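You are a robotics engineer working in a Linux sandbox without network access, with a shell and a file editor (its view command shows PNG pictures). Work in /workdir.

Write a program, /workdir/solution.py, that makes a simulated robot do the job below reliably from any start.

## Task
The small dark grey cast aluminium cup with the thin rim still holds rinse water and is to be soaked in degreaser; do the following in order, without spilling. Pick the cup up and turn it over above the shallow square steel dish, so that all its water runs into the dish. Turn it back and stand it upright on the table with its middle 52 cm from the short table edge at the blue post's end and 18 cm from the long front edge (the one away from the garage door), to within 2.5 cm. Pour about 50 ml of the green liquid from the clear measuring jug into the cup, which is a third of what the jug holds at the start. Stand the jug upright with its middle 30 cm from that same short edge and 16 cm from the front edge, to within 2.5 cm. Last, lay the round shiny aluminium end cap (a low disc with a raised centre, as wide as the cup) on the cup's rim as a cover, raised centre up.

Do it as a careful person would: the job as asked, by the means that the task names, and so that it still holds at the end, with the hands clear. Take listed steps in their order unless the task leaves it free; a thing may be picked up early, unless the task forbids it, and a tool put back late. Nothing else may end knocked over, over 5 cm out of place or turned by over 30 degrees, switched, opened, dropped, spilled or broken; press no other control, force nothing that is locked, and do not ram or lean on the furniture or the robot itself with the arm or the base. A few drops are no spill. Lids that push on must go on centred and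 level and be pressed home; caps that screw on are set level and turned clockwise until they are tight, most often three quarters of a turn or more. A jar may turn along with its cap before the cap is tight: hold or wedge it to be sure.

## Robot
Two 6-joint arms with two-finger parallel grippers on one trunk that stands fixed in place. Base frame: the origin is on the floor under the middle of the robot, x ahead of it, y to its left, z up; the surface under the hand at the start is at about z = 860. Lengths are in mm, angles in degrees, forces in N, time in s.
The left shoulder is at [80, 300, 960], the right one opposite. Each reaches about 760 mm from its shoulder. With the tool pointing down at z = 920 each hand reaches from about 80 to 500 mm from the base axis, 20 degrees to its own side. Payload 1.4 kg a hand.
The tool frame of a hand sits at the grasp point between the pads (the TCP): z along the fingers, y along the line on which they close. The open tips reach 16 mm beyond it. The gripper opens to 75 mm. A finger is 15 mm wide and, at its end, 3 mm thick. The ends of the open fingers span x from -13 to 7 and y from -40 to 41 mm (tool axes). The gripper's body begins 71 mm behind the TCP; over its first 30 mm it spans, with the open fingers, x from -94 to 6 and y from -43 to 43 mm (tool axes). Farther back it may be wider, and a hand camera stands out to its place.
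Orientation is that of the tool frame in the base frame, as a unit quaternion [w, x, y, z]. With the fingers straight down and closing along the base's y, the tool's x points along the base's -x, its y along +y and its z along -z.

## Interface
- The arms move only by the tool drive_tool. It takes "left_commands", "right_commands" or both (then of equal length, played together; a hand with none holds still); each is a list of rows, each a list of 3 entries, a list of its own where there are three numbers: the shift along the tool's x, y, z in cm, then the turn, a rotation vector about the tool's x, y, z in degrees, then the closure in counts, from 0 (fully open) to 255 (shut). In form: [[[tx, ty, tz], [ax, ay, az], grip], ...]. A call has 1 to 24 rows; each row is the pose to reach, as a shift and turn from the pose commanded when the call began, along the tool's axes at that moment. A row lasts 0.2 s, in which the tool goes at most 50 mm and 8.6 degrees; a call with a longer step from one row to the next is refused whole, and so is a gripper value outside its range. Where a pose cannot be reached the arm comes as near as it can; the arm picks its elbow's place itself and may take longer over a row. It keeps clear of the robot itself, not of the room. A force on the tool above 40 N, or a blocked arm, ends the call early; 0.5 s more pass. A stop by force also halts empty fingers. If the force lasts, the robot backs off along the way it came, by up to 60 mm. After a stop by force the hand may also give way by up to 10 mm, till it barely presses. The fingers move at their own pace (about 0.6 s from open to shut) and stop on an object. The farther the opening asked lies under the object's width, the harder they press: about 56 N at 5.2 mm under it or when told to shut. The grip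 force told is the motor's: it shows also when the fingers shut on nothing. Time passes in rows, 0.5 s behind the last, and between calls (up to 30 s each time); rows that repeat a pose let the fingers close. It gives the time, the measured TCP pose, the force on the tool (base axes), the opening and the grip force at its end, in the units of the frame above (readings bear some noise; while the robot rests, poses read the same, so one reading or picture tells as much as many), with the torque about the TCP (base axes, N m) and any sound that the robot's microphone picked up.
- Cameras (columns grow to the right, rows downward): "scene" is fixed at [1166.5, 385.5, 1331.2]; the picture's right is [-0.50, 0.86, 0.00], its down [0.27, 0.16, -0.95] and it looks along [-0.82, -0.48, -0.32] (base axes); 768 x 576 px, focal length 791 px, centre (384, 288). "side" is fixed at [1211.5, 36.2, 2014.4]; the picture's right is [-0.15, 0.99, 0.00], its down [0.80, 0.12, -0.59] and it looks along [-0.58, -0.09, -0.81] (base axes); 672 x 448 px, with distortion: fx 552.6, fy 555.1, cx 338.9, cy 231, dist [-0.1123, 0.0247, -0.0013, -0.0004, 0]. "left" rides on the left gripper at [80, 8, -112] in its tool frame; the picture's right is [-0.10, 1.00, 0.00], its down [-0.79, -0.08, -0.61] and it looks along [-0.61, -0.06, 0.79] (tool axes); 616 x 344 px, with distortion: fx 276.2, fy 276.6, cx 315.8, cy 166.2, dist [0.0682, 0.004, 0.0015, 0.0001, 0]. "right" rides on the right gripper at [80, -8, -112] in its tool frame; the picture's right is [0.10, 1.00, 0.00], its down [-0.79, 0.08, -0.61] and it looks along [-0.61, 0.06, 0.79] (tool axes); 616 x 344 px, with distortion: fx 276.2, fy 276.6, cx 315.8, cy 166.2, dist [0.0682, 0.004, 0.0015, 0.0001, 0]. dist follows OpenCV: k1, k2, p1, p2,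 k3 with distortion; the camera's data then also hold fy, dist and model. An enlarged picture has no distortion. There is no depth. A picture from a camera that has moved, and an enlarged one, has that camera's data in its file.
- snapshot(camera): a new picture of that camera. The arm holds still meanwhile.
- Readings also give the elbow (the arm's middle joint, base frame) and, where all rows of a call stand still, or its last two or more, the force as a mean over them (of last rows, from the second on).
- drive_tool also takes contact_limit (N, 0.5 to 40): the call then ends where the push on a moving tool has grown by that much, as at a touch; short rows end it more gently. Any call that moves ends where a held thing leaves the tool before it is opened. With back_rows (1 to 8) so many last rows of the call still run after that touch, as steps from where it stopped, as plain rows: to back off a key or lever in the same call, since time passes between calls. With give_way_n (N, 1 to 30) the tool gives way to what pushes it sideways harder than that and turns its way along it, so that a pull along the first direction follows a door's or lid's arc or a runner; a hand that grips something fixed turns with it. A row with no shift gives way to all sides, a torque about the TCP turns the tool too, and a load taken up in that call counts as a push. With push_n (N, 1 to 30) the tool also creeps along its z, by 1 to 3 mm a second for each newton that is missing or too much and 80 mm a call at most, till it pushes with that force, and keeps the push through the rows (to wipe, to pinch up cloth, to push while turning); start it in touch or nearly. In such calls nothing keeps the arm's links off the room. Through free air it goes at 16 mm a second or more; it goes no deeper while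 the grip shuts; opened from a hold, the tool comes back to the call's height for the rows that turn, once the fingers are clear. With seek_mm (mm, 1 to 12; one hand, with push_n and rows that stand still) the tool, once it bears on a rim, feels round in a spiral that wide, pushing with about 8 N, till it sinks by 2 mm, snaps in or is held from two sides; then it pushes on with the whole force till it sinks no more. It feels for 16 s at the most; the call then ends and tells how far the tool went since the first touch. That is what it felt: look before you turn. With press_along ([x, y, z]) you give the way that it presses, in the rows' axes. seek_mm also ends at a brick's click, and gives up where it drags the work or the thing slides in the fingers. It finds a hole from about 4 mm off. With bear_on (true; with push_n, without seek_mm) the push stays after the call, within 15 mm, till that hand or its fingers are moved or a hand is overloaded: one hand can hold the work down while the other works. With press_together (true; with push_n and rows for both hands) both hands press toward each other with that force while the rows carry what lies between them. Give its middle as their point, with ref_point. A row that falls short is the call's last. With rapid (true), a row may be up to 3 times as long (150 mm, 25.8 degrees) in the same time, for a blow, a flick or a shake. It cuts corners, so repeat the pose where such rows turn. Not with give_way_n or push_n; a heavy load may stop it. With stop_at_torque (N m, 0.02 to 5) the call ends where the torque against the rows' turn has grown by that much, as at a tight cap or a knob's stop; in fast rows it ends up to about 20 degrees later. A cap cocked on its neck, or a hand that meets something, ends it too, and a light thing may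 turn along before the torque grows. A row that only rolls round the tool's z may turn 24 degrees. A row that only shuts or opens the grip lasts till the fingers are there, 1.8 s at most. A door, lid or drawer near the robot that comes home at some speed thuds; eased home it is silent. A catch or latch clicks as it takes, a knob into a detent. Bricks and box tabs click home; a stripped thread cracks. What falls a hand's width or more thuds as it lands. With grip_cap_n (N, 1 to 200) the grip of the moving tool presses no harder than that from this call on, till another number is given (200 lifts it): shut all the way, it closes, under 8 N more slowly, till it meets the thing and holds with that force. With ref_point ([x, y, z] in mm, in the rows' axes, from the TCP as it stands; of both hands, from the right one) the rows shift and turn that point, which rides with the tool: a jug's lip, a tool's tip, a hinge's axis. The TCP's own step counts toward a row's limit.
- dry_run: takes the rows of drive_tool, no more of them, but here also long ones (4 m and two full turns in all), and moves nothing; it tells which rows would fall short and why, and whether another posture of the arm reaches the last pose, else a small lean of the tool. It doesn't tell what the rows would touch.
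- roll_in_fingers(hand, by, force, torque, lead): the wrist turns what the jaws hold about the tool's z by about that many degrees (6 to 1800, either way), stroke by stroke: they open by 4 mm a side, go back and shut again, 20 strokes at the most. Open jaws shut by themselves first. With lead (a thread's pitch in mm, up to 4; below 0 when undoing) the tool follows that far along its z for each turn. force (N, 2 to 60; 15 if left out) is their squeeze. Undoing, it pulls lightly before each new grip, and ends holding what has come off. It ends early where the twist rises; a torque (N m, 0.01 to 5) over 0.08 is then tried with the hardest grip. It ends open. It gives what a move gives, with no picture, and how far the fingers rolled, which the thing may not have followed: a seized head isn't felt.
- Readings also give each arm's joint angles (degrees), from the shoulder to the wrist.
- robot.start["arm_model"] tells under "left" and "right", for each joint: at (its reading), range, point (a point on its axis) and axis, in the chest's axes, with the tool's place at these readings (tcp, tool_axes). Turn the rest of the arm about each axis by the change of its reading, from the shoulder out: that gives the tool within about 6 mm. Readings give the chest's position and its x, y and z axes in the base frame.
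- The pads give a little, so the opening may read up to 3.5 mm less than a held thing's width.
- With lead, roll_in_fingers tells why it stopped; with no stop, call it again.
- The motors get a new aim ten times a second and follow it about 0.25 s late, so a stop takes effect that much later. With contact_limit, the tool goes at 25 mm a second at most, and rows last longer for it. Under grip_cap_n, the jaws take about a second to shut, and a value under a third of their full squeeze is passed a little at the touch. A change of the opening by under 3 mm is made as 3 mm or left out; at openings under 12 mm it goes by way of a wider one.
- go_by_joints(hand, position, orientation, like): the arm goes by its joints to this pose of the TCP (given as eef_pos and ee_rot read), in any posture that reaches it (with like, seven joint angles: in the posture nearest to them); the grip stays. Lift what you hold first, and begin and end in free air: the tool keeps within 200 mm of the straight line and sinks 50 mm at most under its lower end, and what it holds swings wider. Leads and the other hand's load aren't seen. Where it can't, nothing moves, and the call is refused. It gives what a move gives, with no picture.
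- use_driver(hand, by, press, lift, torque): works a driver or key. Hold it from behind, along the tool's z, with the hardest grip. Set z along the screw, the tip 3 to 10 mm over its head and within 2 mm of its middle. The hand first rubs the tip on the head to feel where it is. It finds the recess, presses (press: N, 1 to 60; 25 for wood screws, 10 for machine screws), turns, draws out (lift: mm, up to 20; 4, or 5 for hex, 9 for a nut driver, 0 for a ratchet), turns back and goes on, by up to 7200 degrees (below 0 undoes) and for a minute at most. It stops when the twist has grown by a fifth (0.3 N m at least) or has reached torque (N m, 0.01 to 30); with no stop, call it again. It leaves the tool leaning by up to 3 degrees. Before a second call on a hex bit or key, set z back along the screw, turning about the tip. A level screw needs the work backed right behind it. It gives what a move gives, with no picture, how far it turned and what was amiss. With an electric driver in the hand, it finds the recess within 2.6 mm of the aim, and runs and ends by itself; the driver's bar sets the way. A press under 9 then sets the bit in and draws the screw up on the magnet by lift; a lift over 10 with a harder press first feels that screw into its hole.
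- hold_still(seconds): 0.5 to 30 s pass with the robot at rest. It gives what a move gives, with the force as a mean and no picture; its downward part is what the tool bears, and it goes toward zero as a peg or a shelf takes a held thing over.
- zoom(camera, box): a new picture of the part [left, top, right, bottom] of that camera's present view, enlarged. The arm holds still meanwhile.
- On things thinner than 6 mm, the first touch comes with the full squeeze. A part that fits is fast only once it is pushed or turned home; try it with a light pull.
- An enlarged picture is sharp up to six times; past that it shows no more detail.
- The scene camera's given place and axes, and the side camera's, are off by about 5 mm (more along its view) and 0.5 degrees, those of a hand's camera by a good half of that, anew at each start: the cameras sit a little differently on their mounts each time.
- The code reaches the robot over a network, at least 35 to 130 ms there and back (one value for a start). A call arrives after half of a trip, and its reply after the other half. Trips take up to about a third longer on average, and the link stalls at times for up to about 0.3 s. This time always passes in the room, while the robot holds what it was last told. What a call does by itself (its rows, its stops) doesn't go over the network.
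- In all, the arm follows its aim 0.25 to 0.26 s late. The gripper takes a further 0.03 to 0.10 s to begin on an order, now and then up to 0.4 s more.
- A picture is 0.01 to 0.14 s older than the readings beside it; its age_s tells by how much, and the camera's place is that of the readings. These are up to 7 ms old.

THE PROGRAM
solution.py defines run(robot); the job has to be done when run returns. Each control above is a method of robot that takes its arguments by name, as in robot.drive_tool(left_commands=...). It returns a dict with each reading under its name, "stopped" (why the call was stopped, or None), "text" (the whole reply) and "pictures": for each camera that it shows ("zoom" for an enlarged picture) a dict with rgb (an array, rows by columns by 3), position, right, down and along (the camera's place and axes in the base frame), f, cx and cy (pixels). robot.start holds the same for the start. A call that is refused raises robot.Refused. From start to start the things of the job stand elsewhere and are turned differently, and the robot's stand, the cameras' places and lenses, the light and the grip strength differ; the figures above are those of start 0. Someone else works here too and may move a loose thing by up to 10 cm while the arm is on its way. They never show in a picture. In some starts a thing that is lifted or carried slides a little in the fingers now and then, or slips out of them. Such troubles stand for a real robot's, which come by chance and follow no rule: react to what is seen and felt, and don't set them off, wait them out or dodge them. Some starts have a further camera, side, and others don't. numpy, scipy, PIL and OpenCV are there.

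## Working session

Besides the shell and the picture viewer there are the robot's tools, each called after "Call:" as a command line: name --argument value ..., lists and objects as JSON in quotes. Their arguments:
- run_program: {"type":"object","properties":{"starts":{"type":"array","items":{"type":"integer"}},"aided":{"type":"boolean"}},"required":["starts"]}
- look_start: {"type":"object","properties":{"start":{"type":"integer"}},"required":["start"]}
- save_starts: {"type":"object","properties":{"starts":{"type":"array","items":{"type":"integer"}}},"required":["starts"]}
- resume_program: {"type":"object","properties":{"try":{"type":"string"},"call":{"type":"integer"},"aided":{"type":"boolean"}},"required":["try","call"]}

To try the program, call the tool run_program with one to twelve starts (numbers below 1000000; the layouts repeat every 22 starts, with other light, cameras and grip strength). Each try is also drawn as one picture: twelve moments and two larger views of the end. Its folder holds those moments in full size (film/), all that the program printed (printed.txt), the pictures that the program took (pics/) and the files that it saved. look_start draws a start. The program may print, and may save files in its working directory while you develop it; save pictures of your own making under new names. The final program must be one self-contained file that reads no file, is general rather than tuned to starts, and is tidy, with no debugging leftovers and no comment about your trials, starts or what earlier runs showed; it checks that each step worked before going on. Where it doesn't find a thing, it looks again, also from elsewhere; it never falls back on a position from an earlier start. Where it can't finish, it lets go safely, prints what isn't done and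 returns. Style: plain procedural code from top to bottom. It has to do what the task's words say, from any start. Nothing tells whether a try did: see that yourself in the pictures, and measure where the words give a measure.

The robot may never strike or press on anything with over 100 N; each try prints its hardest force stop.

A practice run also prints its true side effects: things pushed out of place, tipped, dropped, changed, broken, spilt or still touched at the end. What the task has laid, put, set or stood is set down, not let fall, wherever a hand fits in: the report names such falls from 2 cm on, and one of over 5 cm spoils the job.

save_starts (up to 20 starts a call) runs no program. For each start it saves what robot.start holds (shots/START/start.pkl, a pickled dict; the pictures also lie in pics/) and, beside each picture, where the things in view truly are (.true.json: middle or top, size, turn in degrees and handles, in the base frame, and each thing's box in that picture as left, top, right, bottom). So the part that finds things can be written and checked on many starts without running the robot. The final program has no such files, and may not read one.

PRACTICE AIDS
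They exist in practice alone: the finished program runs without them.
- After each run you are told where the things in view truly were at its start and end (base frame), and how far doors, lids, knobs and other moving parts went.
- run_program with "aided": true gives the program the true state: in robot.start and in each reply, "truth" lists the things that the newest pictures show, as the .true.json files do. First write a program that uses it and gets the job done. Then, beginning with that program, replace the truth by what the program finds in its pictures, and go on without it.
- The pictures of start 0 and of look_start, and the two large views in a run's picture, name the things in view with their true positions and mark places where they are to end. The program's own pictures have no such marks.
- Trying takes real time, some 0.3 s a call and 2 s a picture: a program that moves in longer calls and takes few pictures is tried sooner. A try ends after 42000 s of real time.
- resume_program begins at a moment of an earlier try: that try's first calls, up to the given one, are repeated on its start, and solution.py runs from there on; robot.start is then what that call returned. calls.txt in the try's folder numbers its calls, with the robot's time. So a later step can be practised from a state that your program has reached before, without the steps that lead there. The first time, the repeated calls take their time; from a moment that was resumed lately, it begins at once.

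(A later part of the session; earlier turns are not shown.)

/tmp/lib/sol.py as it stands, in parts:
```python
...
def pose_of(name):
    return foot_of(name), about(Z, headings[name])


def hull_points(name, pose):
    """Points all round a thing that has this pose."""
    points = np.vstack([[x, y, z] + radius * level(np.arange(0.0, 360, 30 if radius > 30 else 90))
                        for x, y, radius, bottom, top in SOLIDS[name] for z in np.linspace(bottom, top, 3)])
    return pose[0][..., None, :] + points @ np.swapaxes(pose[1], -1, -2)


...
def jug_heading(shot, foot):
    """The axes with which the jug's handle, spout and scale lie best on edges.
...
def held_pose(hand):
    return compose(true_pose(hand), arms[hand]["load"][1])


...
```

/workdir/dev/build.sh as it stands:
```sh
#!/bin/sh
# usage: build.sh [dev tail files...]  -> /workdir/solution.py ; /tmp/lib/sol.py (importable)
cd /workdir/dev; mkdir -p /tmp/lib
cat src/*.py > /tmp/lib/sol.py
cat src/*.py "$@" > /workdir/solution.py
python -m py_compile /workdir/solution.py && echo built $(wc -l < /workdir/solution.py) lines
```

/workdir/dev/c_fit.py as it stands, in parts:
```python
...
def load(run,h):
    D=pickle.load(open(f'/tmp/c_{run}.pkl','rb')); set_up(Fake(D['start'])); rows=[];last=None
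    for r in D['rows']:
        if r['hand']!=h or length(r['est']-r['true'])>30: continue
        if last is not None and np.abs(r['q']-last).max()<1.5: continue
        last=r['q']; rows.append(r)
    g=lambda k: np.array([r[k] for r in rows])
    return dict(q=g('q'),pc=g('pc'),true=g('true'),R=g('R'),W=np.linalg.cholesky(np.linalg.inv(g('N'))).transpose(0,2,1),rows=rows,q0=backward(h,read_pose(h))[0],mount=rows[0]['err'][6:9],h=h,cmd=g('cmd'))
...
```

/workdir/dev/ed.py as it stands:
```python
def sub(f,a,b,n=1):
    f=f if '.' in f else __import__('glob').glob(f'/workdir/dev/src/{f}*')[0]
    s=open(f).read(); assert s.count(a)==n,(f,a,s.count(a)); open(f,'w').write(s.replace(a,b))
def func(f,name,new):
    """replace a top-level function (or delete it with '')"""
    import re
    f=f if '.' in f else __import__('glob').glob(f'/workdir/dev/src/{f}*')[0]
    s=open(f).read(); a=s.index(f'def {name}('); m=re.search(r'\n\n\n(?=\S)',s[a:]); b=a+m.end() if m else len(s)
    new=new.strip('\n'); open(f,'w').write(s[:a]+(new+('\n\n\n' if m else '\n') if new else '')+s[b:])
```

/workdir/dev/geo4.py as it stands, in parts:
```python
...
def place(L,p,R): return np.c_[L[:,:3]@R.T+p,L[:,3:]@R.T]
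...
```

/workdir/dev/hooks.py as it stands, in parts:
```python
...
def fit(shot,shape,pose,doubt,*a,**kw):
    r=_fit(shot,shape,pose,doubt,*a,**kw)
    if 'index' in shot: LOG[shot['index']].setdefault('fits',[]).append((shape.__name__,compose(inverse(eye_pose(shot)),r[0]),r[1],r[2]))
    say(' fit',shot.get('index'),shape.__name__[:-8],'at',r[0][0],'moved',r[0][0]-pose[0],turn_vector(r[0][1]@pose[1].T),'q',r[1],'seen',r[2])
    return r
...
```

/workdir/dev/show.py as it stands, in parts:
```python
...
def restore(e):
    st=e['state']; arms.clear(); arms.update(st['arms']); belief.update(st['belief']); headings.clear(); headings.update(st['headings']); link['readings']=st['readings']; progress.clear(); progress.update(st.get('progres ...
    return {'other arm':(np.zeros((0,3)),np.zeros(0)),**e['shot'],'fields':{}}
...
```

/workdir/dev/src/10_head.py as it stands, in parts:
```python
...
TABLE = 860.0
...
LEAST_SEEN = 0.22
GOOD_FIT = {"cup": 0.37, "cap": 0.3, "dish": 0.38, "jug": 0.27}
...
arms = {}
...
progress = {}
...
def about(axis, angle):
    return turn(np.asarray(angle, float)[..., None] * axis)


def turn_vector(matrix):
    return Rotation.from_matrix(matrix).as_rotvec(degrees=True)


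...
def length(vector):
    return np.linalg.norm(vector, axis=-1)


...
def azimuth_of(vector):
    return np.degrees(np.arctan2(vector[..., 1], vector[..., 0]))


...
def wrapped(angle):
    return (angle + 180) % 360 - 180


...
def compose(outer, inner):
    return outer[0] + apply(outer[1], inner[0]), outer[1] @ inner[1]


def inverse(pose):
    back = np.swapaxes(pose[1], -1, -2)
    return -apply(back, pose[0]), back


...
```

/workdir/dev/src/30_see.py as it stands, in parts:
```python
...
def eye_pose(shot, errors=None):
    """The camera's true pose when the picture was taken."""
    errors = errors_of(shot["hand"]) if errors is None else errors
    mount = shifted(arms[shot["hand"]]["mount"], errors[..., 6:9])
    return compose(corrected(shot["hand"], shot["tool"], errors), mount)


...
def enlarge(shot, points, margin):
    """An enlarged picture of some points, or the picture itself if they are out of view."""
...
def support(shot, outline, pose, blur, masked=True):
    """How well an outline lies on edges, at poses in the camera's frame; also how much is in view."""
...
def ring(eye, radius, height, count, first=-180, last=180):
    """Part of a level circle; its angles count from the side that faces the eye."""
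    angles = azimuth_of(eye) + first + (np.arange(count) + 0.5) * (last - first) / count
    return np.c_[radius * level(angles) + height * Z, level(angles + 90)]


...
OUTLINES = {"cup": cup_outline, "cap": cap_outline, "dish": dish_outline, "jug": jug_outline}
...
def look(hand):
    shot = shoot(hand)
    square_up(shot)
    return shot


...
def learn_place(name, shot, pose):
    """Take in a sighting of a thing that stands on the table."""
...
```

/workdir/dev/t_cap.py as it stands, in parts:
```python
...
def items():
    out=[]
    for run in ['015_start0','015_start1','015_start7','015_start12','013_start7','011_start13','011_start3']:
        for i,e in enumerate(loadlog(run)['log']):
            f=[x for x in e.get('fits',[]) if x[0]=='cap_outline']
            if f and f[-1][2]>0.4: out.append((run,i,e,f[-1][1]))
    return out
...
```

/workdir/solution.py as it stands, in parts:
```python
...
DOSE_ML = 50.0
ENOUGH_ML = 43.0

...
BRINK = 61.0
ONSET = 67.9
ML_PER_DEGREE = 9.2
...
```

```bash
cd /workdir/dev && python - <<'E'
from ed import *
func('40','sight','''def fit_standing(shot, name, pose, doubt, any_heading):
    """Fit a thing that stands near a pose; the jug may also be turned any way."""
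    outline = wall_outline if name == "cup" and progress.get("cap raised") else OUTLINES[name]
    spin = 4 if name in ("dish", "jug") else 0
    first = fit(shot, outline, pose, [doubt, doubt, 3, 0, 0, spin])
    if name != "jug" or not any_heading:
        return first
    foot, axes = first[0]
    second = fit(shot, outline, (foot, jug_heading(shot, foot)), [5, 5, 3, 0, 0, spin], 2000)
    turned = length(turn_vector(second[0][1] @ axes.T)) > 10
    return second if turned or second[1] > first[1] else first


def sight(hand, name, expected=None, doubt=5.0):
    """Look closely at a thing that should be standing at about that pose, and learn its place."""
    pose = expected or pose_of(name)
    close = enlarge(look(hand), hull_points(name, pose), 8 + 2 * doubt)
    close["screens"] = [hull_points(arm["load"][0], held_pose(side)) for side, arm in arms.items()
                        if arm["load"] and arm["load"][0] != "jug"]
    pose, quality, seen = fit_standing(close, name, pose, doubt, expected is not None)
    if quality < GOOD_FIT[name] or seen < LEAST_SEEN:
        return False
    learn_place(name, close, pose)
    return True
''')
E
./build.sh hooks.py x7.py; cat > j_head5.py <<'E'
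from show import *
C=pickle.load(open('/tmp/jc.pkl','rb')); R=[]; rg=np.random.default_rng(1); wrong=int(sys.argv[1])
for name,e,foot,h in C:
    k=restore(e)
    if 'fits' not in e:
        for h0 in (40.,90.): p,q,s=fit_standing(k,'jug',(foot,about(Z,h0)),8,True); print(name,p[0],azimuth_of(p[1][:,0]),q)
        continue
    old=e['fits'][-1]; op=compose(eye_pose(k),old[1])
    known='jug' in headings and len(e['fits'])==1
    pose=pose_of('jug') if known else (foot*[1,1,0]+TABLE*Z+rg.normal(0,4,3)*[1,1,0],about(Z,90.)); doubt=5 if known else 8
    if wrong: pose=pose[0],about(Z,rg.uniform(0,360))
    p,q,s=fit_standing(k,'jug',pose,doubt,True)
    d=p[0]-op[0]; r=(wrapped(azimuth_of(p[1][:,0])-h),wrapped(azimuth_of(op[1][:,0])-h),length(d),q-old[2],p[0][2]-TABLE,op[0][2]-TABLE); R.append(r)
    if r[3]<-0.02 or abs(r[0])>3: print(name,known,np.array(r))
print(wrong,np.percentile(R,[0,5,50,95,100],axis=0).T)
E
(python j_head5.py 0 > /tmp/a1.txt & python j_head5.py 1 > /tmp/a2.txt; wait); cat /tmp/a1.txt /tmp/a2.txt
```

```text
built 1806 lines
rec026 [598.08 388.39 863.86] 90.0552126299593 0.5959046188714914
rec026 [598.01 388.4  863.88] 90.0844847997735 0.5960204586035136
rec026 [598.03 388.39 863.87] 90.08100469427032 0.5958777428793679
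rec026 [598.05 388.4  863.85] 90.11000362487698 0.595946740485018
rec133 [594.46 385.11 863.49] 90.41590283500413 0.5716265202031522
rec133 [594.45 385.12 863.49] 90.41406802370398 0.5718274289693133
029_start10:106 True [-0.1   0.29  7.36 -0.04 -3.35  0.11]
029_start16:106 True [ 0.15  0.81  4.49 -0.04 -2.   -0.13]
032_start31:47 True [ 0.84  0.87  4.58 -0.03  0.35  4.38]
0 [[-0.73 -0.1   0.58  1.45  1.75]
 [-0.7  -0.26  0.55  1.34  2.7 ]
 [ 0.    0.02  0.12  5.46  7.93]
 [-0.04 -0.01 -0.    0.04  0.09]
 [-3.35 -1.74  1.01  5.27  7.42]
 [-2.36 -1.2   0.98  4.38  7.04]]
rec026 [598.08 388.39 863.86] 90.0552126299593 0.5959046188714914
rec026 [598.01 388.4  863.88] 90.0844847997735 0.5960204586035136
rec026 [598.03 388.39 863.87] 90.08100469427032 0.5958777428793679
rec026 [598.05 388.4  863.85] 90.11000362487698 0.595946740485018
rec133 [594.46 385.11 863.49] 90.41590283500413 0.5716265202031522
rec133 [594.45 385.12 863.49] 90.41406802370398 0.5718274289693133
029_start15:69 True [-0.92  0.14  5.83 -0.06 -0.87  1.79]
029_start16:9 False [-0.97  0.54  5.99 -0.06  1.15  4.11]
030_start38:9 False [-3.43 -0.7   6.29  0.02  6.53  3.34]
030_start38:91 True [ 1.03  1.    3.51 -0.03 -2.37  0.76]
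030_start40:74 True [ 0.26  0.59  5.82 -0.02 -3.6   1.1 ]
030_start42:9 False [-3.68  0.6   6.08 -0.05  2.78  5.92]
030_start42:47 True [-1.89  0.11  5.3  -0.07  2.    4.12]
030_start9:73 True [-0.3   0.18  6.1  -0.04  0.3   3.2 ]
032_start31:47 True [ 0.47  0.87  7.86 -0.04  0.23  4.38]
1 [[-3.68 -0.39  0.62  1.41  1.75]
 [-0.7  -0.26  0.55  1.34  2.7 ]
 [ 0.01  0.02  0.21  6.53  8.7 ]
 [-0.07 -0.03 -0.    0.04  0.1 ]
 [-3.6  -1.53  0.94  5.04  7.43]
 [-2.36 -1.2   0.98  4.38  7.04]]
```

```bash
cd /workdir/dev && cat > j_fill.py <<'E'
from show import *
import re,collections
C=pickle.load(open('/tmp/jc.pkl','rb')); G=collections.defaultdict(list); ims=[]
for name,e,foot,h in C:
    if 'fits' not in e: continue
    k=restore(e); pose=e['fits'][-1][1]; eye=inverse(pose)[0]; H=np.arange(10,34,0.1)
    m=np.array([support(k,ring(eye,0.987*(48.2+0.0685*z),z,80,110,250),pose,1.0)[0] for z in H])
    G[name.split(':')[0]].append((bool(progress.get('poured')),H[m.argmax()],m.max(),e['fits'][-1][2]))
for r,v in G.items():
    t=open(f'/workdir/runs/{r}/dev.txt').read()
    print(r,'before',[f'{x[1]:.1f}({x[3]:.2f})' for x in v if not x[0]][:3],'after',[f'{x[1]:.1f}' for x in v if x[0]][:3],re.findall(r'MEASURED (\S+)',t))
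E
python j_fill.py; grep -h "brink left" ../runs/0{29,30,32,34}*/dev.txt | sed -e 's/.*tilt/tilt/' > /tmp/b.txt;  grep -H "MEASURED" ../runs/0{29,30,32,34}*/dev.txt | sed -e 's/.dev.txt.*MEAS/ /' | paste - /tmp/b.txt | sort -k3 -n
```

```text
029_start10 before ['23.4(0.49)', '23.4(0.51)', '23.6(0.51)'] after ['15.4', '15.6', '15.8'] ['56.65']
029_start12 before ['22.9(0.45)', '23.1(0.45)'] after ['14.9', '14.9', '15.2'] ['57.88']
029_start15 before ['22.1(0.46)', '22.0(0.45)', '23.1(0.48)'] after ['16.0', '15.8'] ['54.19']
029_start16 before ['23.5(0.56)', '23.4(0.60)'] after ['15.9', '14.7', '15.7'] ['50.49']
029_start3 before ['23.0(0.56)', '22.9(0.55)'] after ['16.5', '16.2'] ['51.72']
029_start9 before ['23.5(0.48)', '23.0(0.46)'] after ['16.2', '16.2', '16.5'] ['50.49']
030_start24 before ['22.6(0.47)', '23.2(0.54)'] after ['15.8', '15.8'] ['54.19']
030_start26 before ['23.5(0.58)', '23.6(0.54)'] after ['17.0', '17.0'] ['45.57']
030_start27 before ['22.4(0.48)', '22.1(0.48)'] after ['16.0', '16.1'] ['52.95']
030_start30 before ['23.7(0.51)', '23.9(0.51)'] after ['15.9', '16.0'] ['51.72']
030_start33 before ['22.0(0.51)', '22.0(0.52)'] after ['15.6', '15.8'] ['48.03']
030_start35 before ['23.2(0.56)', '23.0(0.54)'] after ['16.6', '16.8'] ['48.03']
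030_start38 before ['22.5(0.49)', '23.4(0.58)'] after ['16.1', '15.8'] ['41.87', '54.19']
030_start39 before ['23.4(0.54)', '23.2(0.52)', '23.5(0.53)'] after ['16.5', '16.8', '16.9'] ['48.03']
030_start40 before ['23.5(0.50)', '23.3(0.54)'] after ['17.0', '17.0', '17.2'] ['46.80']
030_start41 before ['28.0(0.37)', '23.9(0.48)'] after ['16.7', '16.8'] ['44.33']
030_start42 before ['23.2(0.51)', '22.9(0.49)'] after ['16.0', '16.0'] ['52.95']
030_start9 before ['22.1(0.42)', '22.4(0.44)', '22.2(0.43)'] after ['16.5', '16.1'] ['49.26']
032_start28 before ['23.7(0.49)', '23.0(0.50)'] after ['16.9', '16.7'] ['46.80']
032_start31 before ['22.2(0.41)', '22.6(0.43)'] after ['17.1', '17.6'] ['45.57']
032_start53 before ['22.3(0.43)', '21.7(0.42)'] after ['17.1', '17.1'] ['45.57']
032_start9 before ['22.8(0.41)', '22.1(0.43)'] after ['16.2', '16.1', '15.7'] ['52.95']
034_start101 before ['23.4(0.59)', '23.0(0.57)'] after ['15.8', '15.5'] ['59.11']
../runs/030_start38 URED 41.87	tilt 60.14 true 60 cerr [0.8, 6.0, -0.4]
../runs/030_start41 URED 44.33	tilt 60.30 true 60 cerr [6.4, 5.0, -5.3]
../runs/030_start26 URED 45.57	tilt 60.71 true 61 cerr [5.5, 5.8, -1.3]
../runs/032_start31 URED 45.57	tilt 60.96 true 61 cerr [7.7, 5.0, -4.5]
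../runs/032_start53 URED 45.57	tilt 60.60 true 61 cerr [6.4, 3.4, -1.3]
../runs/030_start40 URED 46.80	tilt 60.69 true 61 cerr [4.6, 4.3, 1.5]
../runs/032_start28 URED 46.80	tilt 60.90 true 61 cerr [1.6, 4.4, 0.8]
../runs/030_start33 URED 48.03	tilt 61.01 true 62 cerr [3.5, 1.5, 0.7]
../runs/030_start35 URED 48.03	tilt 60.76 true 61 cerr [4.2, 1.5, 1.2]
../runs/030_start39 URED 48.03	tilt 60.12 true 60 cerr [3.5, 4.1, -2.2]
../runs/030_start9 URED 49.26	tilt 60.87 true 61 cerr [7.1, 1.2, -0.0]
../runs/029_start16 URED 50.49	tilt 60.34 true 61 cerr [2.9, 1.5, 1.8]
../runs/029_start9 URED 50.49	tilt 61.03 true 61 cerr [19.9, 6.8, -6.6]
../runs/029_start3 URED 51.72	tilt 60.33 true 60 cerr [5.3, 3.9, -0.6]
../runs/030_start30 URED 51.72	tilt 60.50 true 61 cerr [5.1, 6.1, -0.8]
../runs/030_start27 URED 52.95	tilt 61.43 true 62 cerr [2.2, 3.1, 0.9]
../runs/030_start42 URED 52.95	tilt 60.68 true 62 cerr [6.8, 5.4, 0.2]
../runs/032_start9 URED 52.95	tilt 60.99 true 62 cerr [6.5, 2.8, -0.4]
../runs/029_start15 URED 54.19	tilt 60.74 true 61 cerr [-1.5, 8.2, -1.4]
../runs/030_start24 URED 54.19	tilt 60.21 true 61 cerr [3.4, 1.8, 0.6]
../runs/030_start38 URED 54.19	tilt 60.77 true 61 cerr [-0.7, 4.6, -0.8]
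../runs/029_start10 URED 56.65	tilt 60.45 true 61 cerr [5.1, 2.2, 2.3]
../runs/029_start12 URED 57.88	tilt 60.29 true 61 cerr [2.6, 3.9, -0.8]
../runs/034_start101 URED 59.11	tilt 60.85 true 62 cerr [7.7, 3.7, -2.0]
```

```bash
cd /workdir/runs && for f in 0[12][0-9]_*/dev.txt 03*/dev.txt; do n=$(grep -c MEASURED $f); if [ $n -gt 1 ]; then echo $f $(grep "MEASURED\|brisk [67]" $f | sed -e 's/.*MEASURED/=>/' -e 's/.*brisk \([0-9.]*\).*/\1/' | tr '\n' ' '); fi; done; grep -h "Done" 033*/printed.txt | tr -dc '0-9\n' | sort -n | tr '\n' ' '
```

```text
017_start16/dev.txt 75.05 => 39.41 74.68 => 55.42
017_start3/dev.txt 75.05 => 41.87 74.20 => 48.03
030_start38/dev.txt 75.15 => 41.87 74.30 => 54.19
43 44 47 47 48 49 50 52 54 55 58 
```

```bash
cd /workdir/dev && python - <<'E'
from ed import *
sub('10','ONSET = 67.9','ONSET = 67.75')
sub('10','ENOUGH_ML = 43.0','ENOUGH_ML = 43.5')
E
./build.sh && cp -r src keep/src_035 && cp ../solution.py keep/solution_035.py && python replay.py 033_start101 034_start101 2>&1 | head -7
```

```text
built 1695 lines
026 jug_outline [598.07 388.4  863.83] heading 90.1 q 0.60 seen 0.91
026 jug_outline [598.07 388.4  863.85] heading 90.1 q 0.60 seen 0.91
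133 jug_outline [600.48 386.57 859.38] heading 89.8 q 0.49 seen 0.92
133 jug_outline [594.83 385.08 862.67] heading 90.4 q 0.57 seen 0.91
142 jug_outline [593.47 387.73 860.98] heading 90.4 q 0.46 seen 0.66
146 jug_outline [593.84 385.98 860.5 ] heading 90.4 q 0.45 seen 0.57
Traceback (most recent call last):
```

Call:
run_program --starts '[112,113,114,115,116,117,118,119,120,121,122,123]'

```text
start 112: the program ran to its end; ended at 462 s after 267 calls; force stops 0; side effects: none; picture: runs/035_start112/film.png
truly, at the start (base frame, mm): cast filter bowl middle [459.0, 46.0, 888.0], turned -15.0 degrees; square weighing dish middle [452.0, -201.0, 866.0], turned 3.0 degrees; table front strip top [525.0, -270.0, 860.0], turned -90.0 degrees; measuring jug middle [628.0, 225.0, 932.0], turned -90.0 degrees; round bearing end cap middle [611.0, -160.0, 868.0], turned -121.0 degrees; dark v-belt sheave middle [804.0, 302.0, 872.0], turned -90.0 degrees; steel spur gear middle [725.0, -405.0, 874.0], turned -90.0 degrees; split coupling cover middle [810.0, 426.0, 892.0], turned -90.0 degrees; set-screw shaft collar middle [700.0, -480.0, 867.0], turned -90.0 degrees; bearing inner ring middle [821.0, 163.0, 892.0], turned to 0.0 degrees (shut 0.0, open 360.0); black pillow block bearing middle [823.0, 163.0, 893.0], turned -90.0 degrees
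truly, at the end (base frame, mm): cast filter bowl middle [566.0, 0.0, 888.0], turned -26.0 degrees; square weighing dish middle [452.0, -201.0, 866.0], turned 3.0 degrees; table front strip top [525.0, -270.0, 860.0], turned -90.0 degrees; measuring jug middle [553.0, 207.0, 932.0], turned -89.0 degrees; round bearing end cap middle [565.0, 0.0, 923.0], turned -105.0 degrees
truly, parts that move: bearing inner ring turns from 0 (shut) to 360 (open) degrees: 0 at the start, 0 to 0 on the way, 0 at the end; long puller jaw turns from -4 (shut) to 45 (open) degrees: -0 at the start, -0 to -0 on the way, -0 at the end; short puller jaw turns from -4 (shut) to 45 (open) degrees: -0 at the start, -0 to -0 on the way, -0 at the end; puller forcing screw turns from 0 (shut) to 6912 (open) degrees: 1440 at the start, 1440 to 1440 on the way, 1440 at the end
Done. The cup holds about 55 ml.

start 113: the program ran to its end; ended at 452 s after 251 calls; force stops 0; side effects: none; picture: runs/035_start113/film.png
truly, at the start (base frame, mm): cast filter bowl middle [558.0, 13.0, 888.0], turned -92.0 degrees; square weighing dish middle [458.0, -187.0, 866.0], turned -40.0 degrees; table front strip top [475.0, -270.0, 860.0], turned -90.0 degrees; measuring jug middle [488.0, 287.0, 932.0], turned -90.0 degrees; round bearing end cap middle [590.0, -100.0, 868.0], turned -90.0 degrees; steel spur gear middle [675.0, -405.0, 874.0], turned -90.0 degrees; set-screw shaft collar middle [650.0, -480.0, 867.0], turned -90.0 degrees; scrubbing brush middle [765.0, -415.0, 877.0], turned -8.0 degrees; tin with rust-guard oil middle [665.0, -595.0, 882.0], turned -90.0 degrees; push-type grease gun middle [772.0, -505.0, 879.0], turned 2.0 degrees; dark v-belt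 sheave middle [754.0, 302.0, 872.0], turned -90.0 degrees
truly, at the end (base frame, mm): cast filter bowl middle [522.0, 0.0, 888.0], turned -93.0 degrees; square weighing dish middle [458.0, -187.0, 866.0], turned -40.0 degrees; table front strip top [475.0, -270.0, 860.0], turned -90.0 degrees; measuring jug middle [503.0, 215.0, 932.0], turned -90.0 degrees; round bearing end cap middle [521.0, -1.0, 923.0], turned -78.0 degrees; set-screw shaft collar middle [650.0, -480.0, 867.0], turned -90.0 degrees; steel spur gear middle [675.0, -405.0, 874.0], turned -90.0 degrees
truly, parts that move: bearing inner ring turns from 0 (shut) to 360 (open) degrees: 0 at the start, 0 to 0 on the way, 0 at the end; short puller jaw turns from -4 (shut) to 45 (open) degrees: -0 at the start, -0 to -0 on the way, -0 at the end; long puller jaw turns from -4 (shut) to 45 (open) degrees: -0 at the start, -0 to -0 on the way, -0 at the end
Done. The cup holds about 50 ml.

start 114: the program ran to its end; ended at 513 s after 291 calls; force stops 0; side effects: none; picture: runs/035_start114/film.png
truly, at the start (base frame, mm): cast filter bowl middle [504.0, -13.0, 888.0], turned -24.0 degrees; square weighing dish middle [498.0, -253.0, 866.0], turned 97.0 degrees; table front strip top [475.0, -220.0, 860.0], turned -90.0 degrees; measuring jug middle [599.0, 336.0, 932.0], turned -90.0 degrees; round bearing end cap middle [590.0, -50.0, 868.0], turned -90.0 degrees; steel spur gear middle [675.0, -355.0, 874.0], turned -90.0 degrees; set-screw shaft collar middle [650.0, -430.0, 867.0], turned -90.0 degrees; tin with rust-guard oil middle [665.0, -545.0, 882.0], turned -90.0 degrees; dark v-belt sheave middle [754.0, 352.0, 872.0], turned -90.0 degrees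; scrubbing brush middle [765.0, -365.0, 877.0], turned -8.0 degrees; bearing inner ring middle [771.0, 213.0, 892.0], turned to 0.0 degrees (shut 0.0, open 360.0); black pillow block bearing middle [773.0, 213.0, 893.0], turned -90.0 degrees; push-type grease gun middle [772.0, -455.0, 879.0], turned 2.0 degrees; split coupling cover middle [760.0, 476.0, 892.0], turned -90.0 degrees; polished stepped shaft middle [822.0, 327.0, 873.0], turned -90.0 degrees
truly, at the end (base frame, mm): cast filter bowl middle [523.0, 50.0, 888.0], turned -20.0 degrees; square weighing dish middle [498.0, -253.0, 866.0], turned 97.0 degrees; table front strip top [475.0, -220.0, 860.0], turned -90.0 degrees; measuring jug middle [505.0, 261.0, 932.0], turned -91.0 degrees; round bearing end cap middle [521.0, 49.0, 923.0], turned -80.0 degrees; set-screw shaft collar middle [650.0, -430.0, 867.0], turned -90.0 degrees; steel spur gear middle [675.0, -355.0, 874.0], turned -90.0 degrees
truly, parts that move: bearing inner ring turns from 0 (shut) to 360 (open) degrees: 0 at the start, 0 to 0 on the way, 0 at the end; long puller jaw turns from -4 (shut) to 45 (open) degrees: -0 at the start, -0 to -0 on the way, -0 at the end; short puller jaw turns from -4 (shut) to 45 (open) degrees: -0 at the start, -0 to -0 on the way, -0 at the end; puller forcing screw turns from 0 (shut) to 6912 (open) degrees: 1440 at the start, 1440 to 1440 on the way, 1440 at the end
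Done. The cup holds about 49 ml.

start 115: the program ran to its end; ended at 552 s after 301 calls; force stops 0; side effects: none; picture: runs/035_start115/film.png
truly, at the start (base frame, mm): cast filter bowl middle [489.0, -40.0, 888.0], turned 76.0 degrees; square weighing dish middle [477.0, -182.0, 866.0], turned -62.0 degrees; table front strip top [525.0, -270.0, 860.0], turned -90.0 degrees; measuring jug middle [536.0, 221.0, 932.0], turned -90.0 degrees; round bearing end cap middle [621.0, -154.0, 868.0], turned -6.0 degrees; steel spur gear middle [725.0, -405.0, 874.0], turned -90.0 degrees; set-screw shaft collar middle [700.0, -480.0, 867.0], turned -90.0 degrees; scrubbing brush middle [815.0, -415.0, 877.0], turned -8.0 degrees; tin with rust-guard oil middle [715.0, -595.0, 882.0], turned -90.0 degrees
truly, at the end (base frame, mm): cast filter bowl middle [568.0, -2.0, 888.0], turned 75.0 degrees; square weighing dish middle [477.0, -182.0, 866.0], turned -62.0 degrees; table front strip top [525.0, -270.0, 860.0], turned -90.0 degrees; measuring jug middle [559.0, 217.0, 932.0], turned -90.0 degrees; round bearing end cap middle [568.0, -3.0, 923.0], turned 9.0 degrees
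truly, parts that move: bearing inner ring turns from 0 (shut) to 360 (open) degrees: 0 at the start, 0 to 0 on the way, 0 at the end; long puller jaw turns from -4 (shut) to 45 (open) degrees: -0 at the start, -0 to -0 on the way, -0 at the end; short puller jaw turns from -4 (shut) to 45 (open) degrees: -0 at the start, -0 to -0 on the way, -0 at the end
Done. The cup holds about 67 ml.

start 116: the program ran to its end; ended at 557 s after 293 calls; force stops 0; side effects: none; picture: runs/035_start116/film.png
truly, at the start (base frame, mm): cast filter bowl middle [577.0, -20.0, 888.0], turned 37.0 degrees; square weighing dish middle [542.0, -175.0, 866.0], turned 97.0 degrees; table front strip top [575.0, -220.0, 860.0], turned -90.0 degrees; measuring jug middle [680.0, 357.0, 932.0], turned -90.0 degrees; round bearing end cap middle [690.0, -50.0, 868.0], turned -90.0 degrees; set-screw shaft collar middle [750.0, -430.0, 867.0], turned -90.0 degrees; steel spur gear middle [775.0, -355.0, 874.0], turned -90.0 degrees; tin with rust-guard oil middle [765.0, -545.0, 882.0], turned -90.0 degrees
truly, at the end (base frame, mm): cast filter bowl middle [620.0, 49.0, 888.0], turned 34.0 degrees; square weighing dish middle [542.0, -175.0, 866.0], turned 97.0 degrees; table front strip top [575.0, -220.0, 860.0], turned -90.0 degrees; measuring jug middle [605.0, 263.0, 932.0], turned -90.0 degrees; round bearing end cap middle [619.0, 47.0, 923.0], turned -75.0 degrees
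truly, parts that move: bearing inner ring turns from 0 (shut) to 360 (open) degrees: 0 at the start, 0 to 0 on the way, 0 at the end; long puller jaw turns from -4 (shut) to 45 (open) degrees: -0 at the start, -0 to -0 on the way, -0 at the end; short puller jaw turns from -4 (shut) to 45 (open) degrees: -0 at the start, -0 to -0 on the way, -0 at the end; puller forcing screw turns from 0 (shut) to 6912 (open) degrees: 1440 at the start, 1440 to 1440 on the way, 1440 at the end
Done. The cup holds about 54 ml.

start 117: the program ran to its end; ended at 684 s after 368 calls; force stops 0; side effects: none; picture: runs/035_start117/film.png
truly, at the start (base frame, mm): cast filter bowl middle [609.0, 66.0, 888.0], turned -143.0 degrees; square weighing dish middle [478.0, -164.0, 866.0], turned -53.0 degrees; table front strip top [525.0, -220.0, 860.0], turned -90.0 degrees; measuring jug middle [533.0, 315.0, 932.0], turned -90.0 degrees; round bearing end cap middle [640.0, -50.0, 868.0], turned -90.0 degrees; set-screw shaft collar middle [700.0, -430.0, 867.0], turned -90.0 degrees; steel spur gear middle [725.0, -355.0, 874.0], turned -90.0 degrees; tin with rust-guard oil middle [715.0, -545.0, 882.0], turned -90.0 degrees; scrubbing brush middle [815.0, -365.0, 877.0], turned -8.0 degrees; push-type grease gun middle [822.0, -455.0, 879.0], turned 2.0 degrees
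truly, at the end (base frame, mm): cast filter bowl middle [572.0, 49.0, 888.0], turned -142.0 degrees; square weighing dish middle [478.0, -164.0, 866.0], turned -53.0 degrees; table front strip top [525.0, -220.0, 860.0], turned -90.0 degrees; measuring jug middle [558.0, 272.0, 932.0], turned -75.0 degrees; round bearing end cap middle [570.0, 48.0, 923.0], turned -79.0 degrees
truly, parts that move: bearing inner ring turns from 0 (shut) to 360 (open) degrees: 0 at the start, 0 to 0 on the way, 0 at the end; short puller jaw turns from -4 (shut) to 45 (open) degrees: -0 at the start, -0 to -0 on the way, -0 at the end; long puller jaw turns from -4 (shut) to 45 (open) degrees: -0 at the start, -0 to -0 on the way, -0 at the end
Trouble: the jug does not sit well in the fingers.
Done. The cup holds about 55 ml.

start 118: the program ran to its end; ended at 473 s after 281 calls; force stops 0; side effects: none; picture: runs/035_start118/film.png
truly, at the start (base frame, mm): cast filter bowl middle [457.0, 35.0, 888.0], turned 84.0 degrees; square weighing dish middle [501.0, -220.0, 866.0], turned 9.0 degrees; table front strip top [475.0, -270.0, 860.0], turned -90.0 degrees; measuring jug middle [404.0, 188.0, 932.0], turned -90.0 degrees; round bearing end cap middle [590.0, -100.0, 868.0], turned -90.0 degrees; dark v-belt sheave middle [754.0, 302.0, 872.0], turned -90.0 degrees; steel spur gear middle [675.0, -405.0, 874.0], turned -90.0 degrees; bearing inner ring middle [771.0, 163.0, 892.0], turned to 0.0 degrees (shut 0.0, open 360.0); black pillow block bearing middle [773.0, 163.0, 893.0], turned -90.0 degrees; set-screw shaft collar middle [650.0, -480.0, 867.0], turned -90.0 degrees; polished stepped shaft middle [822.0, 277.0, 873.0], turned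 -90.0 degrees; scrubbing brush middle [765.0, -415.0, 877.0], turned -8.0 degrees; tin with rust-guard oil middle [665.0, -595.0, 882.0], turned -90.0 degrees; push-type grease gun middle [772.0, -505.0, 879.0], turned 2.0 degrees
truly, at the end (base frame, mm): cast filter bowl middle [519.0, -5.0, 888.0], turned 78.0 degrees; square weighing dish middle [501.0, -220.0, 866.0], turned 9.0 degrees; table front strip top [475.0, -270.0, 860.0], turned -90.0 degrees; measuring jug middle [502.0, 217.0, 932.0], turned -90.0 degrees; round bearing end cap middle [519.0, -4.0, 923.0], turned -79.0 degrees; set-screw shaft collar middle [650.0, -480.0, 867.0], turned -90.0 degrees; steel spur gear middle [675.0, -405.0, 874.0], turned -90.0 degrees
truly, parts that move: bearing inner ring turns from 0 (shut) to 360 (open) degrees: 0 at the start, 0 to 0 on the way, 0 at the end; long puller jaw turns from -4 (shut) to 45 (open) degrees: -0 at the start, -0 to -0 on the way, -0 at the end; short puller jaw turns from -4 (shut) to 45 (open) degrees: -0 at the start, -0 to -0 on the way, -0 at the end
Done. The cup holds about 52 ml.

start 119: the program ran to its end; ended at 482 s after 269 calls; force stops 0; side effects: none; picture: runs/035_start119/film.png
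truly, at the start (base frame, mm): cast filter bowl middle [549.0, -31.0, 888.0], turned -72.0 degrees; square weighing dish middle [567.0, -396.0, 866.0], turned -175.0 degrees; table front strip top [525.0, -320.0, 860.0], turned -90.0 degrees; measuring jug middle [593.0, 151.0, 932.0], turned -90.0 degrees; round bearing end cap middle [640.0, -150.0, 868.0], turned -90.0 degrees; steel spur gear middle [725.0, -455.0, 874.0], turned -90.0 degrees; set-screw shaft collar middle [700.0, -530.0, 867.0], turned -90.0 degrees; dark v-belt sheave middle [804.0, 252.0, 872.0], turned -90.0 degrees; split coupling cover middle [810.0, 376.0, 892.0], turned -90.0 degrees
truly, at the end (base frame, mm): cast filter bowl middle [575.0, -50.0, 888.0], turned -76.0 degrees; square weighing dish middle [567.0, -396.0, 866.0], turned -175.0 degrees; table front strip top [525.0, -320.0, 860.0], turned -90.0 degrees; measuring jug middle [549.0, 170.0, 932.0], turned -79.0 degrees; round bearing end cap middle [574.0, -51.0, 923.0], turned -79.0 degrees
truly, parts that move: bearing inner ring turns from 0 (shut) to 360 (open) degrees: 0 at the start, 0 to 0 on the way, 0 at the end; grease gun nozzle slides from 0 (shut) to 14 (open) mm: -0 at the start, -0 to -0 on the way, -0 at the end; long puller jaw turns from -4 (shut) to 45 (open) degrees: -0 at the start, -0 to -0 on the way, -0 at the end; short puller jaw turns from -4 (shut) to 45 (open) degrees: -0 at the start, -0 to -0 on the way, -0 at the end
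Done. The cup holds about 54 ml.

start 120: the program ran to its end; ended at 459 s after 255 calls; force stops 0; side effects: none; picture: runs/035_start120/film.png
truly, at the start (base frame, mm): cast filter bowl middle [439.0, -52.0, 888.0], turned 16.0 degrees; square weighing dish middle [488.0, -237.0, 866.0], turned -168.0 degrees; table front strip top [525.0, -270.0, 860.0], turned -90.0 degrees; measuring jug middle [497.0, 206.0, 932.0], turned -90.0 degrees; round bearing end cap middle [528.0, -85.0, 868.0], turned -174.0 degrees; steel spur gear middle [725.0, -405.0, 874.0], turned -90.0 degrees; set-screw shaft collar middle [700.0, -480.0, 867.0], turned -90.0 degrees; tin with rust-guard oil middle [715.0, -595.0, 882.0], turned -90.0 degrees; scrubbing brush middle [815.0, -415.0, 877.0], turned -8.0 degrees
truly, at the end (base frame, mm): cast filter bowl middle [571.0, 2.0, 888.0], turned 10.0 degrees; square weighing dish middle [488.0, -237.0, 866.0], turned -168.0 degrees; table front strip top [525.0, -270.0, 860.0], turned -90.0 degrees; measuring jug middle [557.0, 218.0, 932.0], turned -88.0 degrees; round bearing end cap middle [570.0, -1.0, 923.0], turned -168.0 degrees
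truly, parts that move: bearing inner ring turns from 0 (shut) to 360 (open) degrees: 0 at the start, 0 to 0 on the way, 0 at the end; long puller jaw turns from -4 (shut) to 45 (open) degrees: -0 at the start, -0 to -0 on the way, -0 at the end; short puller jaw turns from -4 (shut) to 45 (open) degrees: -0 at the start, -0 to -0 on the way, -0 at the end
Done. The cup holds about 52 ml.

start 121: the program ran to its end; ended at 479 s after 261 calls; force stops 0; side effects: none; picture: runs/035_start121/film.png
truly, at the start (base frame, mm): cast filter bowl middle [477.0, -112.0, 888.0], turned -22.0 degrees; square weighing dish middle [511.0, -373.0, 866.0], turned -173.0 degrees; table front strip top [525.0, -320.0, 860.0], turned -90.0 degrees; measuring jug middle [515.0, 192.0, 932.0], turned -90.0 degrees; round bearing end cap middle [613.0, -164.0, 868.0], turned 81.0 degrees; steel spur gear middle [725.0, -455.0, 874.0], turned -90.0 degrees; set-screw shaft collar middle [700.0, -530.0, 867.0], turned -90.0 degrees
truly, at the end (base frame, mm): cast filter bowl middle [574.0, -48.0, 888.0], turned -21.0 degrees; square weighing dish middle [511.0, -373.0, 866.0], turned -173.0 degrees; table front strip top [525.0, -320.0, 860.0], turned -90.0 degrees; measuring jug middle [554.0, 167.0, 932.0], turned -90.0 degrees; round bearing end cap middle [573.0, -48.0, 923.0], turned 93.0 degrees
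truly, parts that move: bearing inner ring turns from 0 (shut) to 360 (open) degrees: 0 at the start, 0 to 0 on the way, 0 at the end; short puller jaw turns from -4 (shut) to 45 (open) degrees: -0 at the start, -0 to -0 on the way, -0 at the end; long puller jaw turns from -4 (shut) to 45 (open) degrees: -0 at the start, -0 to -0 on the way, -0 at the end
Done. The cup holds about 49 ml.

start 122: the program ran to its end; ended at 505 s after 261 calls; force stops 0; side effects: none; picture: runs/035_start122/film.png
truly, at the start (base frame, mm): cast filter bowl middle [580.0, -12.0, 888.0], turned 36.0 degrees; square weighing dish middle [630.0, -197.0, 866.0], turned 0.0 degrees; table front strip top [575.0, -220.0, 860.0], turned -90.0 degrees; measuring jug middle [683.0, 256.0, 932.0], turned -90.0 degrees; round bearing end cap middle [690.0, -50.0, 868.0], turned -90.0 degrees; set-screw shaft collar middle [750.0, -430.0, 867.0], turned -90.0 degrees; steel spur gear middle [775.0, -355.0, 874.0], turned -90.0 degrees; tin with rust-guard oil middle [765.0, -545.0, 882.0], turned -90.0 degrees
truly, at the end (base frame, mm): cast filter bowl middle [625.0, 47.0, 888.0], turned 38.0 degrees; square weighing dish middle [630.0, -197.0, 866.0], turned 0.0 degrees; table front strip top [575.0, -220.0, 860.0], turned -90.0 degrees; measuring jug middle [605.0, 260.0, 932.0], turned -90.0 degrees; round bearing end cap middle [623.0, 45.0, 923.0], turned -81.0 degrees
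truly, parts that move: bearing inner ring turns from 0 (shut) to 360 (open) degrees: 0 at the start, 0 to 0 on the way, 0 at the end; grease gun nozzle slides from 0 (shut) to 14 (open) mm: -0 at the start, -0 to -0 on the way, -0 at the end; long puller jaw turns from -4 (shut) to 45 (open) degrees: -0 at the start, -0 to -0 on the way, -0 at the end; short puller jaw turns from -4 (shut) to 45 (open) degrees: -0 at the start, -0 to -0 on the way, -0 at the end
Done. The cup holds about 49 ml.

start 123: the program ran to its end; ended at 473 s after 265 calls; force stops 0; side effects: none; picture: runs/035_start123/film.png
truly, at the start (base frame, mm): cast filter bowl middle [498.0, 72.0, 888.0], turned -5.0 degrees; square weighing dish middle [463.0, -155.0, 866.0], turned 43.0 degrees; table front strip top [525.0, -220.0, 860.0], turned -90.0 degrees; measuring jug middle [595.0, 372.0, 932.0], turned -90.0 degrees; round bearing end cap middle [640.0, -50.0, 868.0], turned -90.0 degrees; set-screw shaft collar middle [700.0, -430.0, 867.0], turned -90.0 degrees; steel spur gear middle [725.0, -355.0, 874.0], turned -90.0 degrees; tin with rust-guard oil middle [715.0, -545.0, 882.0], turned -90.0 degrees; dark v-belt sheave middle [804.0, 352.0, 872.0], turned -90.0 degrees; scrubbing brush middle [815.0, -365.0, 877.0], turned -8.0 degrees; bearing inner ring middle [821.0, 213.0, 892.0], turned to 0.0 degrees (shut 0.0, open 360.0); black pillow block bearing middle [823.0, 213.0, 893.0], turned -90.0 degrees; push-type grease gun middle [822.0, -455.0, 879.0], turned 2.0 degrees; split coupling cover middle [810.0, 476.0, 892.0], turned -90.0 degrees
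truly, at the end (base frame, mm): cast filter bowl middle [575.0, 50.0, 888.0], turned -12.0 degrees; square weighing dish middle [463.0, -155.0, 866.0], turned 43.0 degrees; table front strip top [525.0, -220.0, 860.0], turned -90.0 degrees; measuring jug middle [554.0, 260.0, 932.0], turned -90.0 degrees; round bearing end cap middle [575.0, 49.0, 923.0], turned -80.0 degrees
truly, parts that move: bearing inner ring turns from 0 (shut) to 360 (open) degrees: 0 at the start, 0 to 0 on the way, 0 at the end; long puller jaw turns from -4 (shut) to 45 (open) degrees: -0 at the start, -0 to -0 on the way, -0 at the end; short puller jaw turns from -4 (shut) to 45 (open) degrees: -0 at the start, -0 to -0 on the way, -0 at the end; puller forcing screw turns from 0 (shut) to 6912 (open) degrees: 1440 at the start, 1440 to 1440 on the way, 1440 at the end
Done. The cup holds about 58 ml.
```

```bash
cd /workdir; ls runs/035_start115/pics | grep -v "json\|zoom" | tr '\n' ' ' | sed 's/.png//g'; sed -n 135,225p runs/035_start115/calls.txt | awk '{printf "%s:%s:%s ",$1,$2,substr($4,1,4)}'
```

```text
000_left 000_right 000_scene 000_side 005_left 007_left 010_left 012_left 015_right 017_right 019_right 022_right 025_left 030_right 034_right 038_right 042_right 047_right 050_right 054_right 061_right 069_left 071_right 082_right 096_right 103_right 114_right 118_right 122_right 126_right 129_left 136_left 140_left 153_right 165_right 169_right 175_right 183_right 187_right 193_right 204_right 208_right 211_right 219_right 226_right 232_right 235_right 248_right 254_right 259_right 270_left 275_left 279_right 282_right 285_right 290_right 295_right 298_right 303_right 308_right 312_right 315_right 322_left 324_right 330_left 332_right 339_left 341_right 135:262.2:driv 136:262.4:snap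 137:262.6:zoom 138:263.9:driv 139:264.1:snap 140:265.6:zoom 141:270.2:driv 142:272.7:driv 143:275.1:driv 144:276.2:driv 145:276.3:snap 146:278.1:zoom 147:283.8:driv 148:286.4:driv 149:287.6:driv 150:288.6:driv 151:289.7:driv 152:289.9:snap 153:291.4:zoom 154:297.5:driv 155:297.7:snap 156:299.3:zoom 157:303.7:driv 158:304.8:driv 159:305.8:driv 160:306.9:driv 161:307.0:snap 162:308.6:zoom 163:314.6:driv 164:319.7:driv 165:321.8:driv 166:323.9:driv 167:325.9:driv 168:328.0:driv 169:330.1:driv 170:331.2:driv 171:331.3:snap 172:331.5:zoom 173:337.9:driv 174:338.0:snap 175:338.2:zoom 176:339.5:driv 177:339.6:snap 178:341.1:zoom 179:346.7:driv 180:349.2:driv 181:351.6:driv 182:352.7:driv 183:353.7:driv 184:353.9:snap 185:355.2:zoom 186:360.3:driv 187:363.4:driv 188:364.5:driv 189:365.5:driv 190:366.6:driv 191:366.7:snap 192:368.2:zoom 193:373.4:driv 194:374.5:driv 195:375.5:driv 196:375.6:snap 197:376.8:zoom 198:380.5:driv 199:380.6:snap 200:382.1:zoom 201:387.1:driv 202:392.1:driv 203:394.2:driv 204:396.3:driv 205:398.4:driv 206:400.5:driv 207:402.6:driv 208:403.6:driv 209:404.6:driv 210:405.7:driv 211:405.8:snap 212:406.0:zoom 213:410.3:driv 214:414.2:driv 215:420.9:driv 216:421.1:snap 217:422.6:zoom 218:425.9:driv 219:427.0:driv 220:428.0:driv 221:428.2:snap 222:429.5:zoom 223:433.8:driv 224:436.3:driv 225:437.5:driv 
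```

View /workdir/runs/035_start115/film.png

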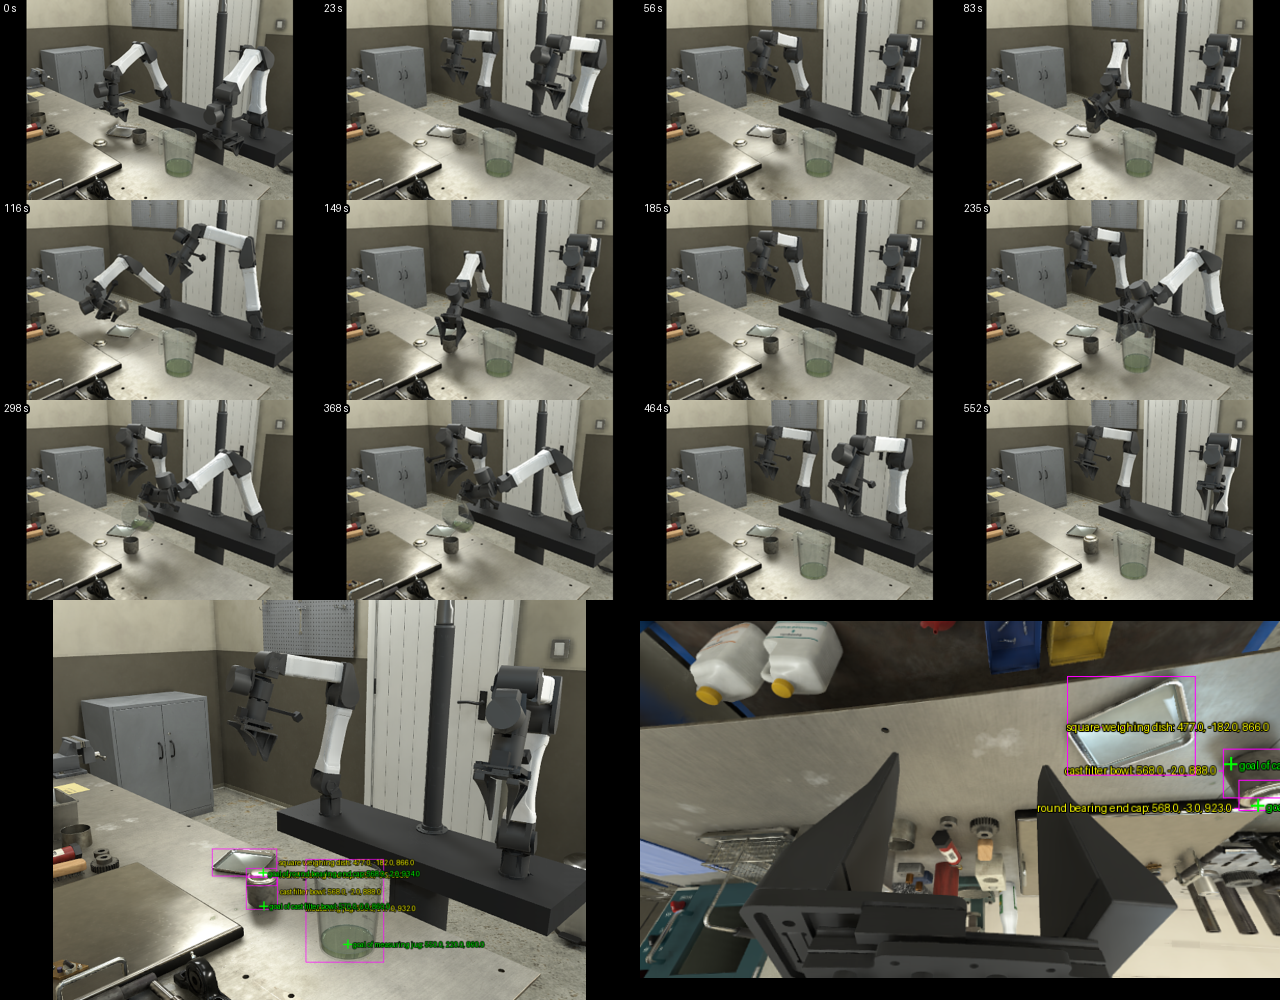

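Call:
save_starts --starts '[112,113,114,115,116,117,118,119,120,121,122,123]'

```text
shots/112: start.pkl, pics/000_scene.true.json, pics/000_right.true.json, pics/000_left.true.json, pics/000_side.true.json
shots/113: start.pkl, pics/000_scene.true.json, pics/000_right.true.json, pics/000_left.true.json, pics/000_side.true.json
shots/114: start.pkl, pics/000_scene.true.json, pics/000_right.true.json, pics/000_left.true.json, pics/000_side.true.json
shots/115: start.pkl, pics/000_scene.true.json, pics/000_right.true.json, pics/000_left.true.json, pics/000_side.true.json
shots/116: start.pkl, pics/000_scene.true.json, pics/000_right.true.json, pics/000_left.true.json, pics/000_side.true.json
shots/117: start.pkl, pics/000_scene.true.json, pics/000_right.true.json, pics/000_left.true.json, pics/000_side.true.json
shots/118: start.pkl, pics/000_scene.true.json, pics/000_right.true.json, pics/000_left.true.json, pics/000_side.true.json
shots/119: start.pkl, pics/000_scene.true.json, pics/000_right.true.json, pics/000_left.true.json, pics/000_side.true.json
shots/120: start.pkl, pics/000_scene.true.json, pics/000_right.true.json, pics/000_left.true.json, pics/000_side.true.json
shots/121: start.pkl, pics/000_scene.true.json, pics/000_right.true.json, pics/000_left.true.json, pics/000_side.true.json
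shots/122: start.pkl, pics/000_scene.true.json, pics/000_right.true.json, pics/000_left.true.json, pics/000_side.true.json
shots/123: start.pkl, pics/000_scene.true.json, pics/000_right.true.json, pics/000_left.true.json, pics/000_side.true.json
```

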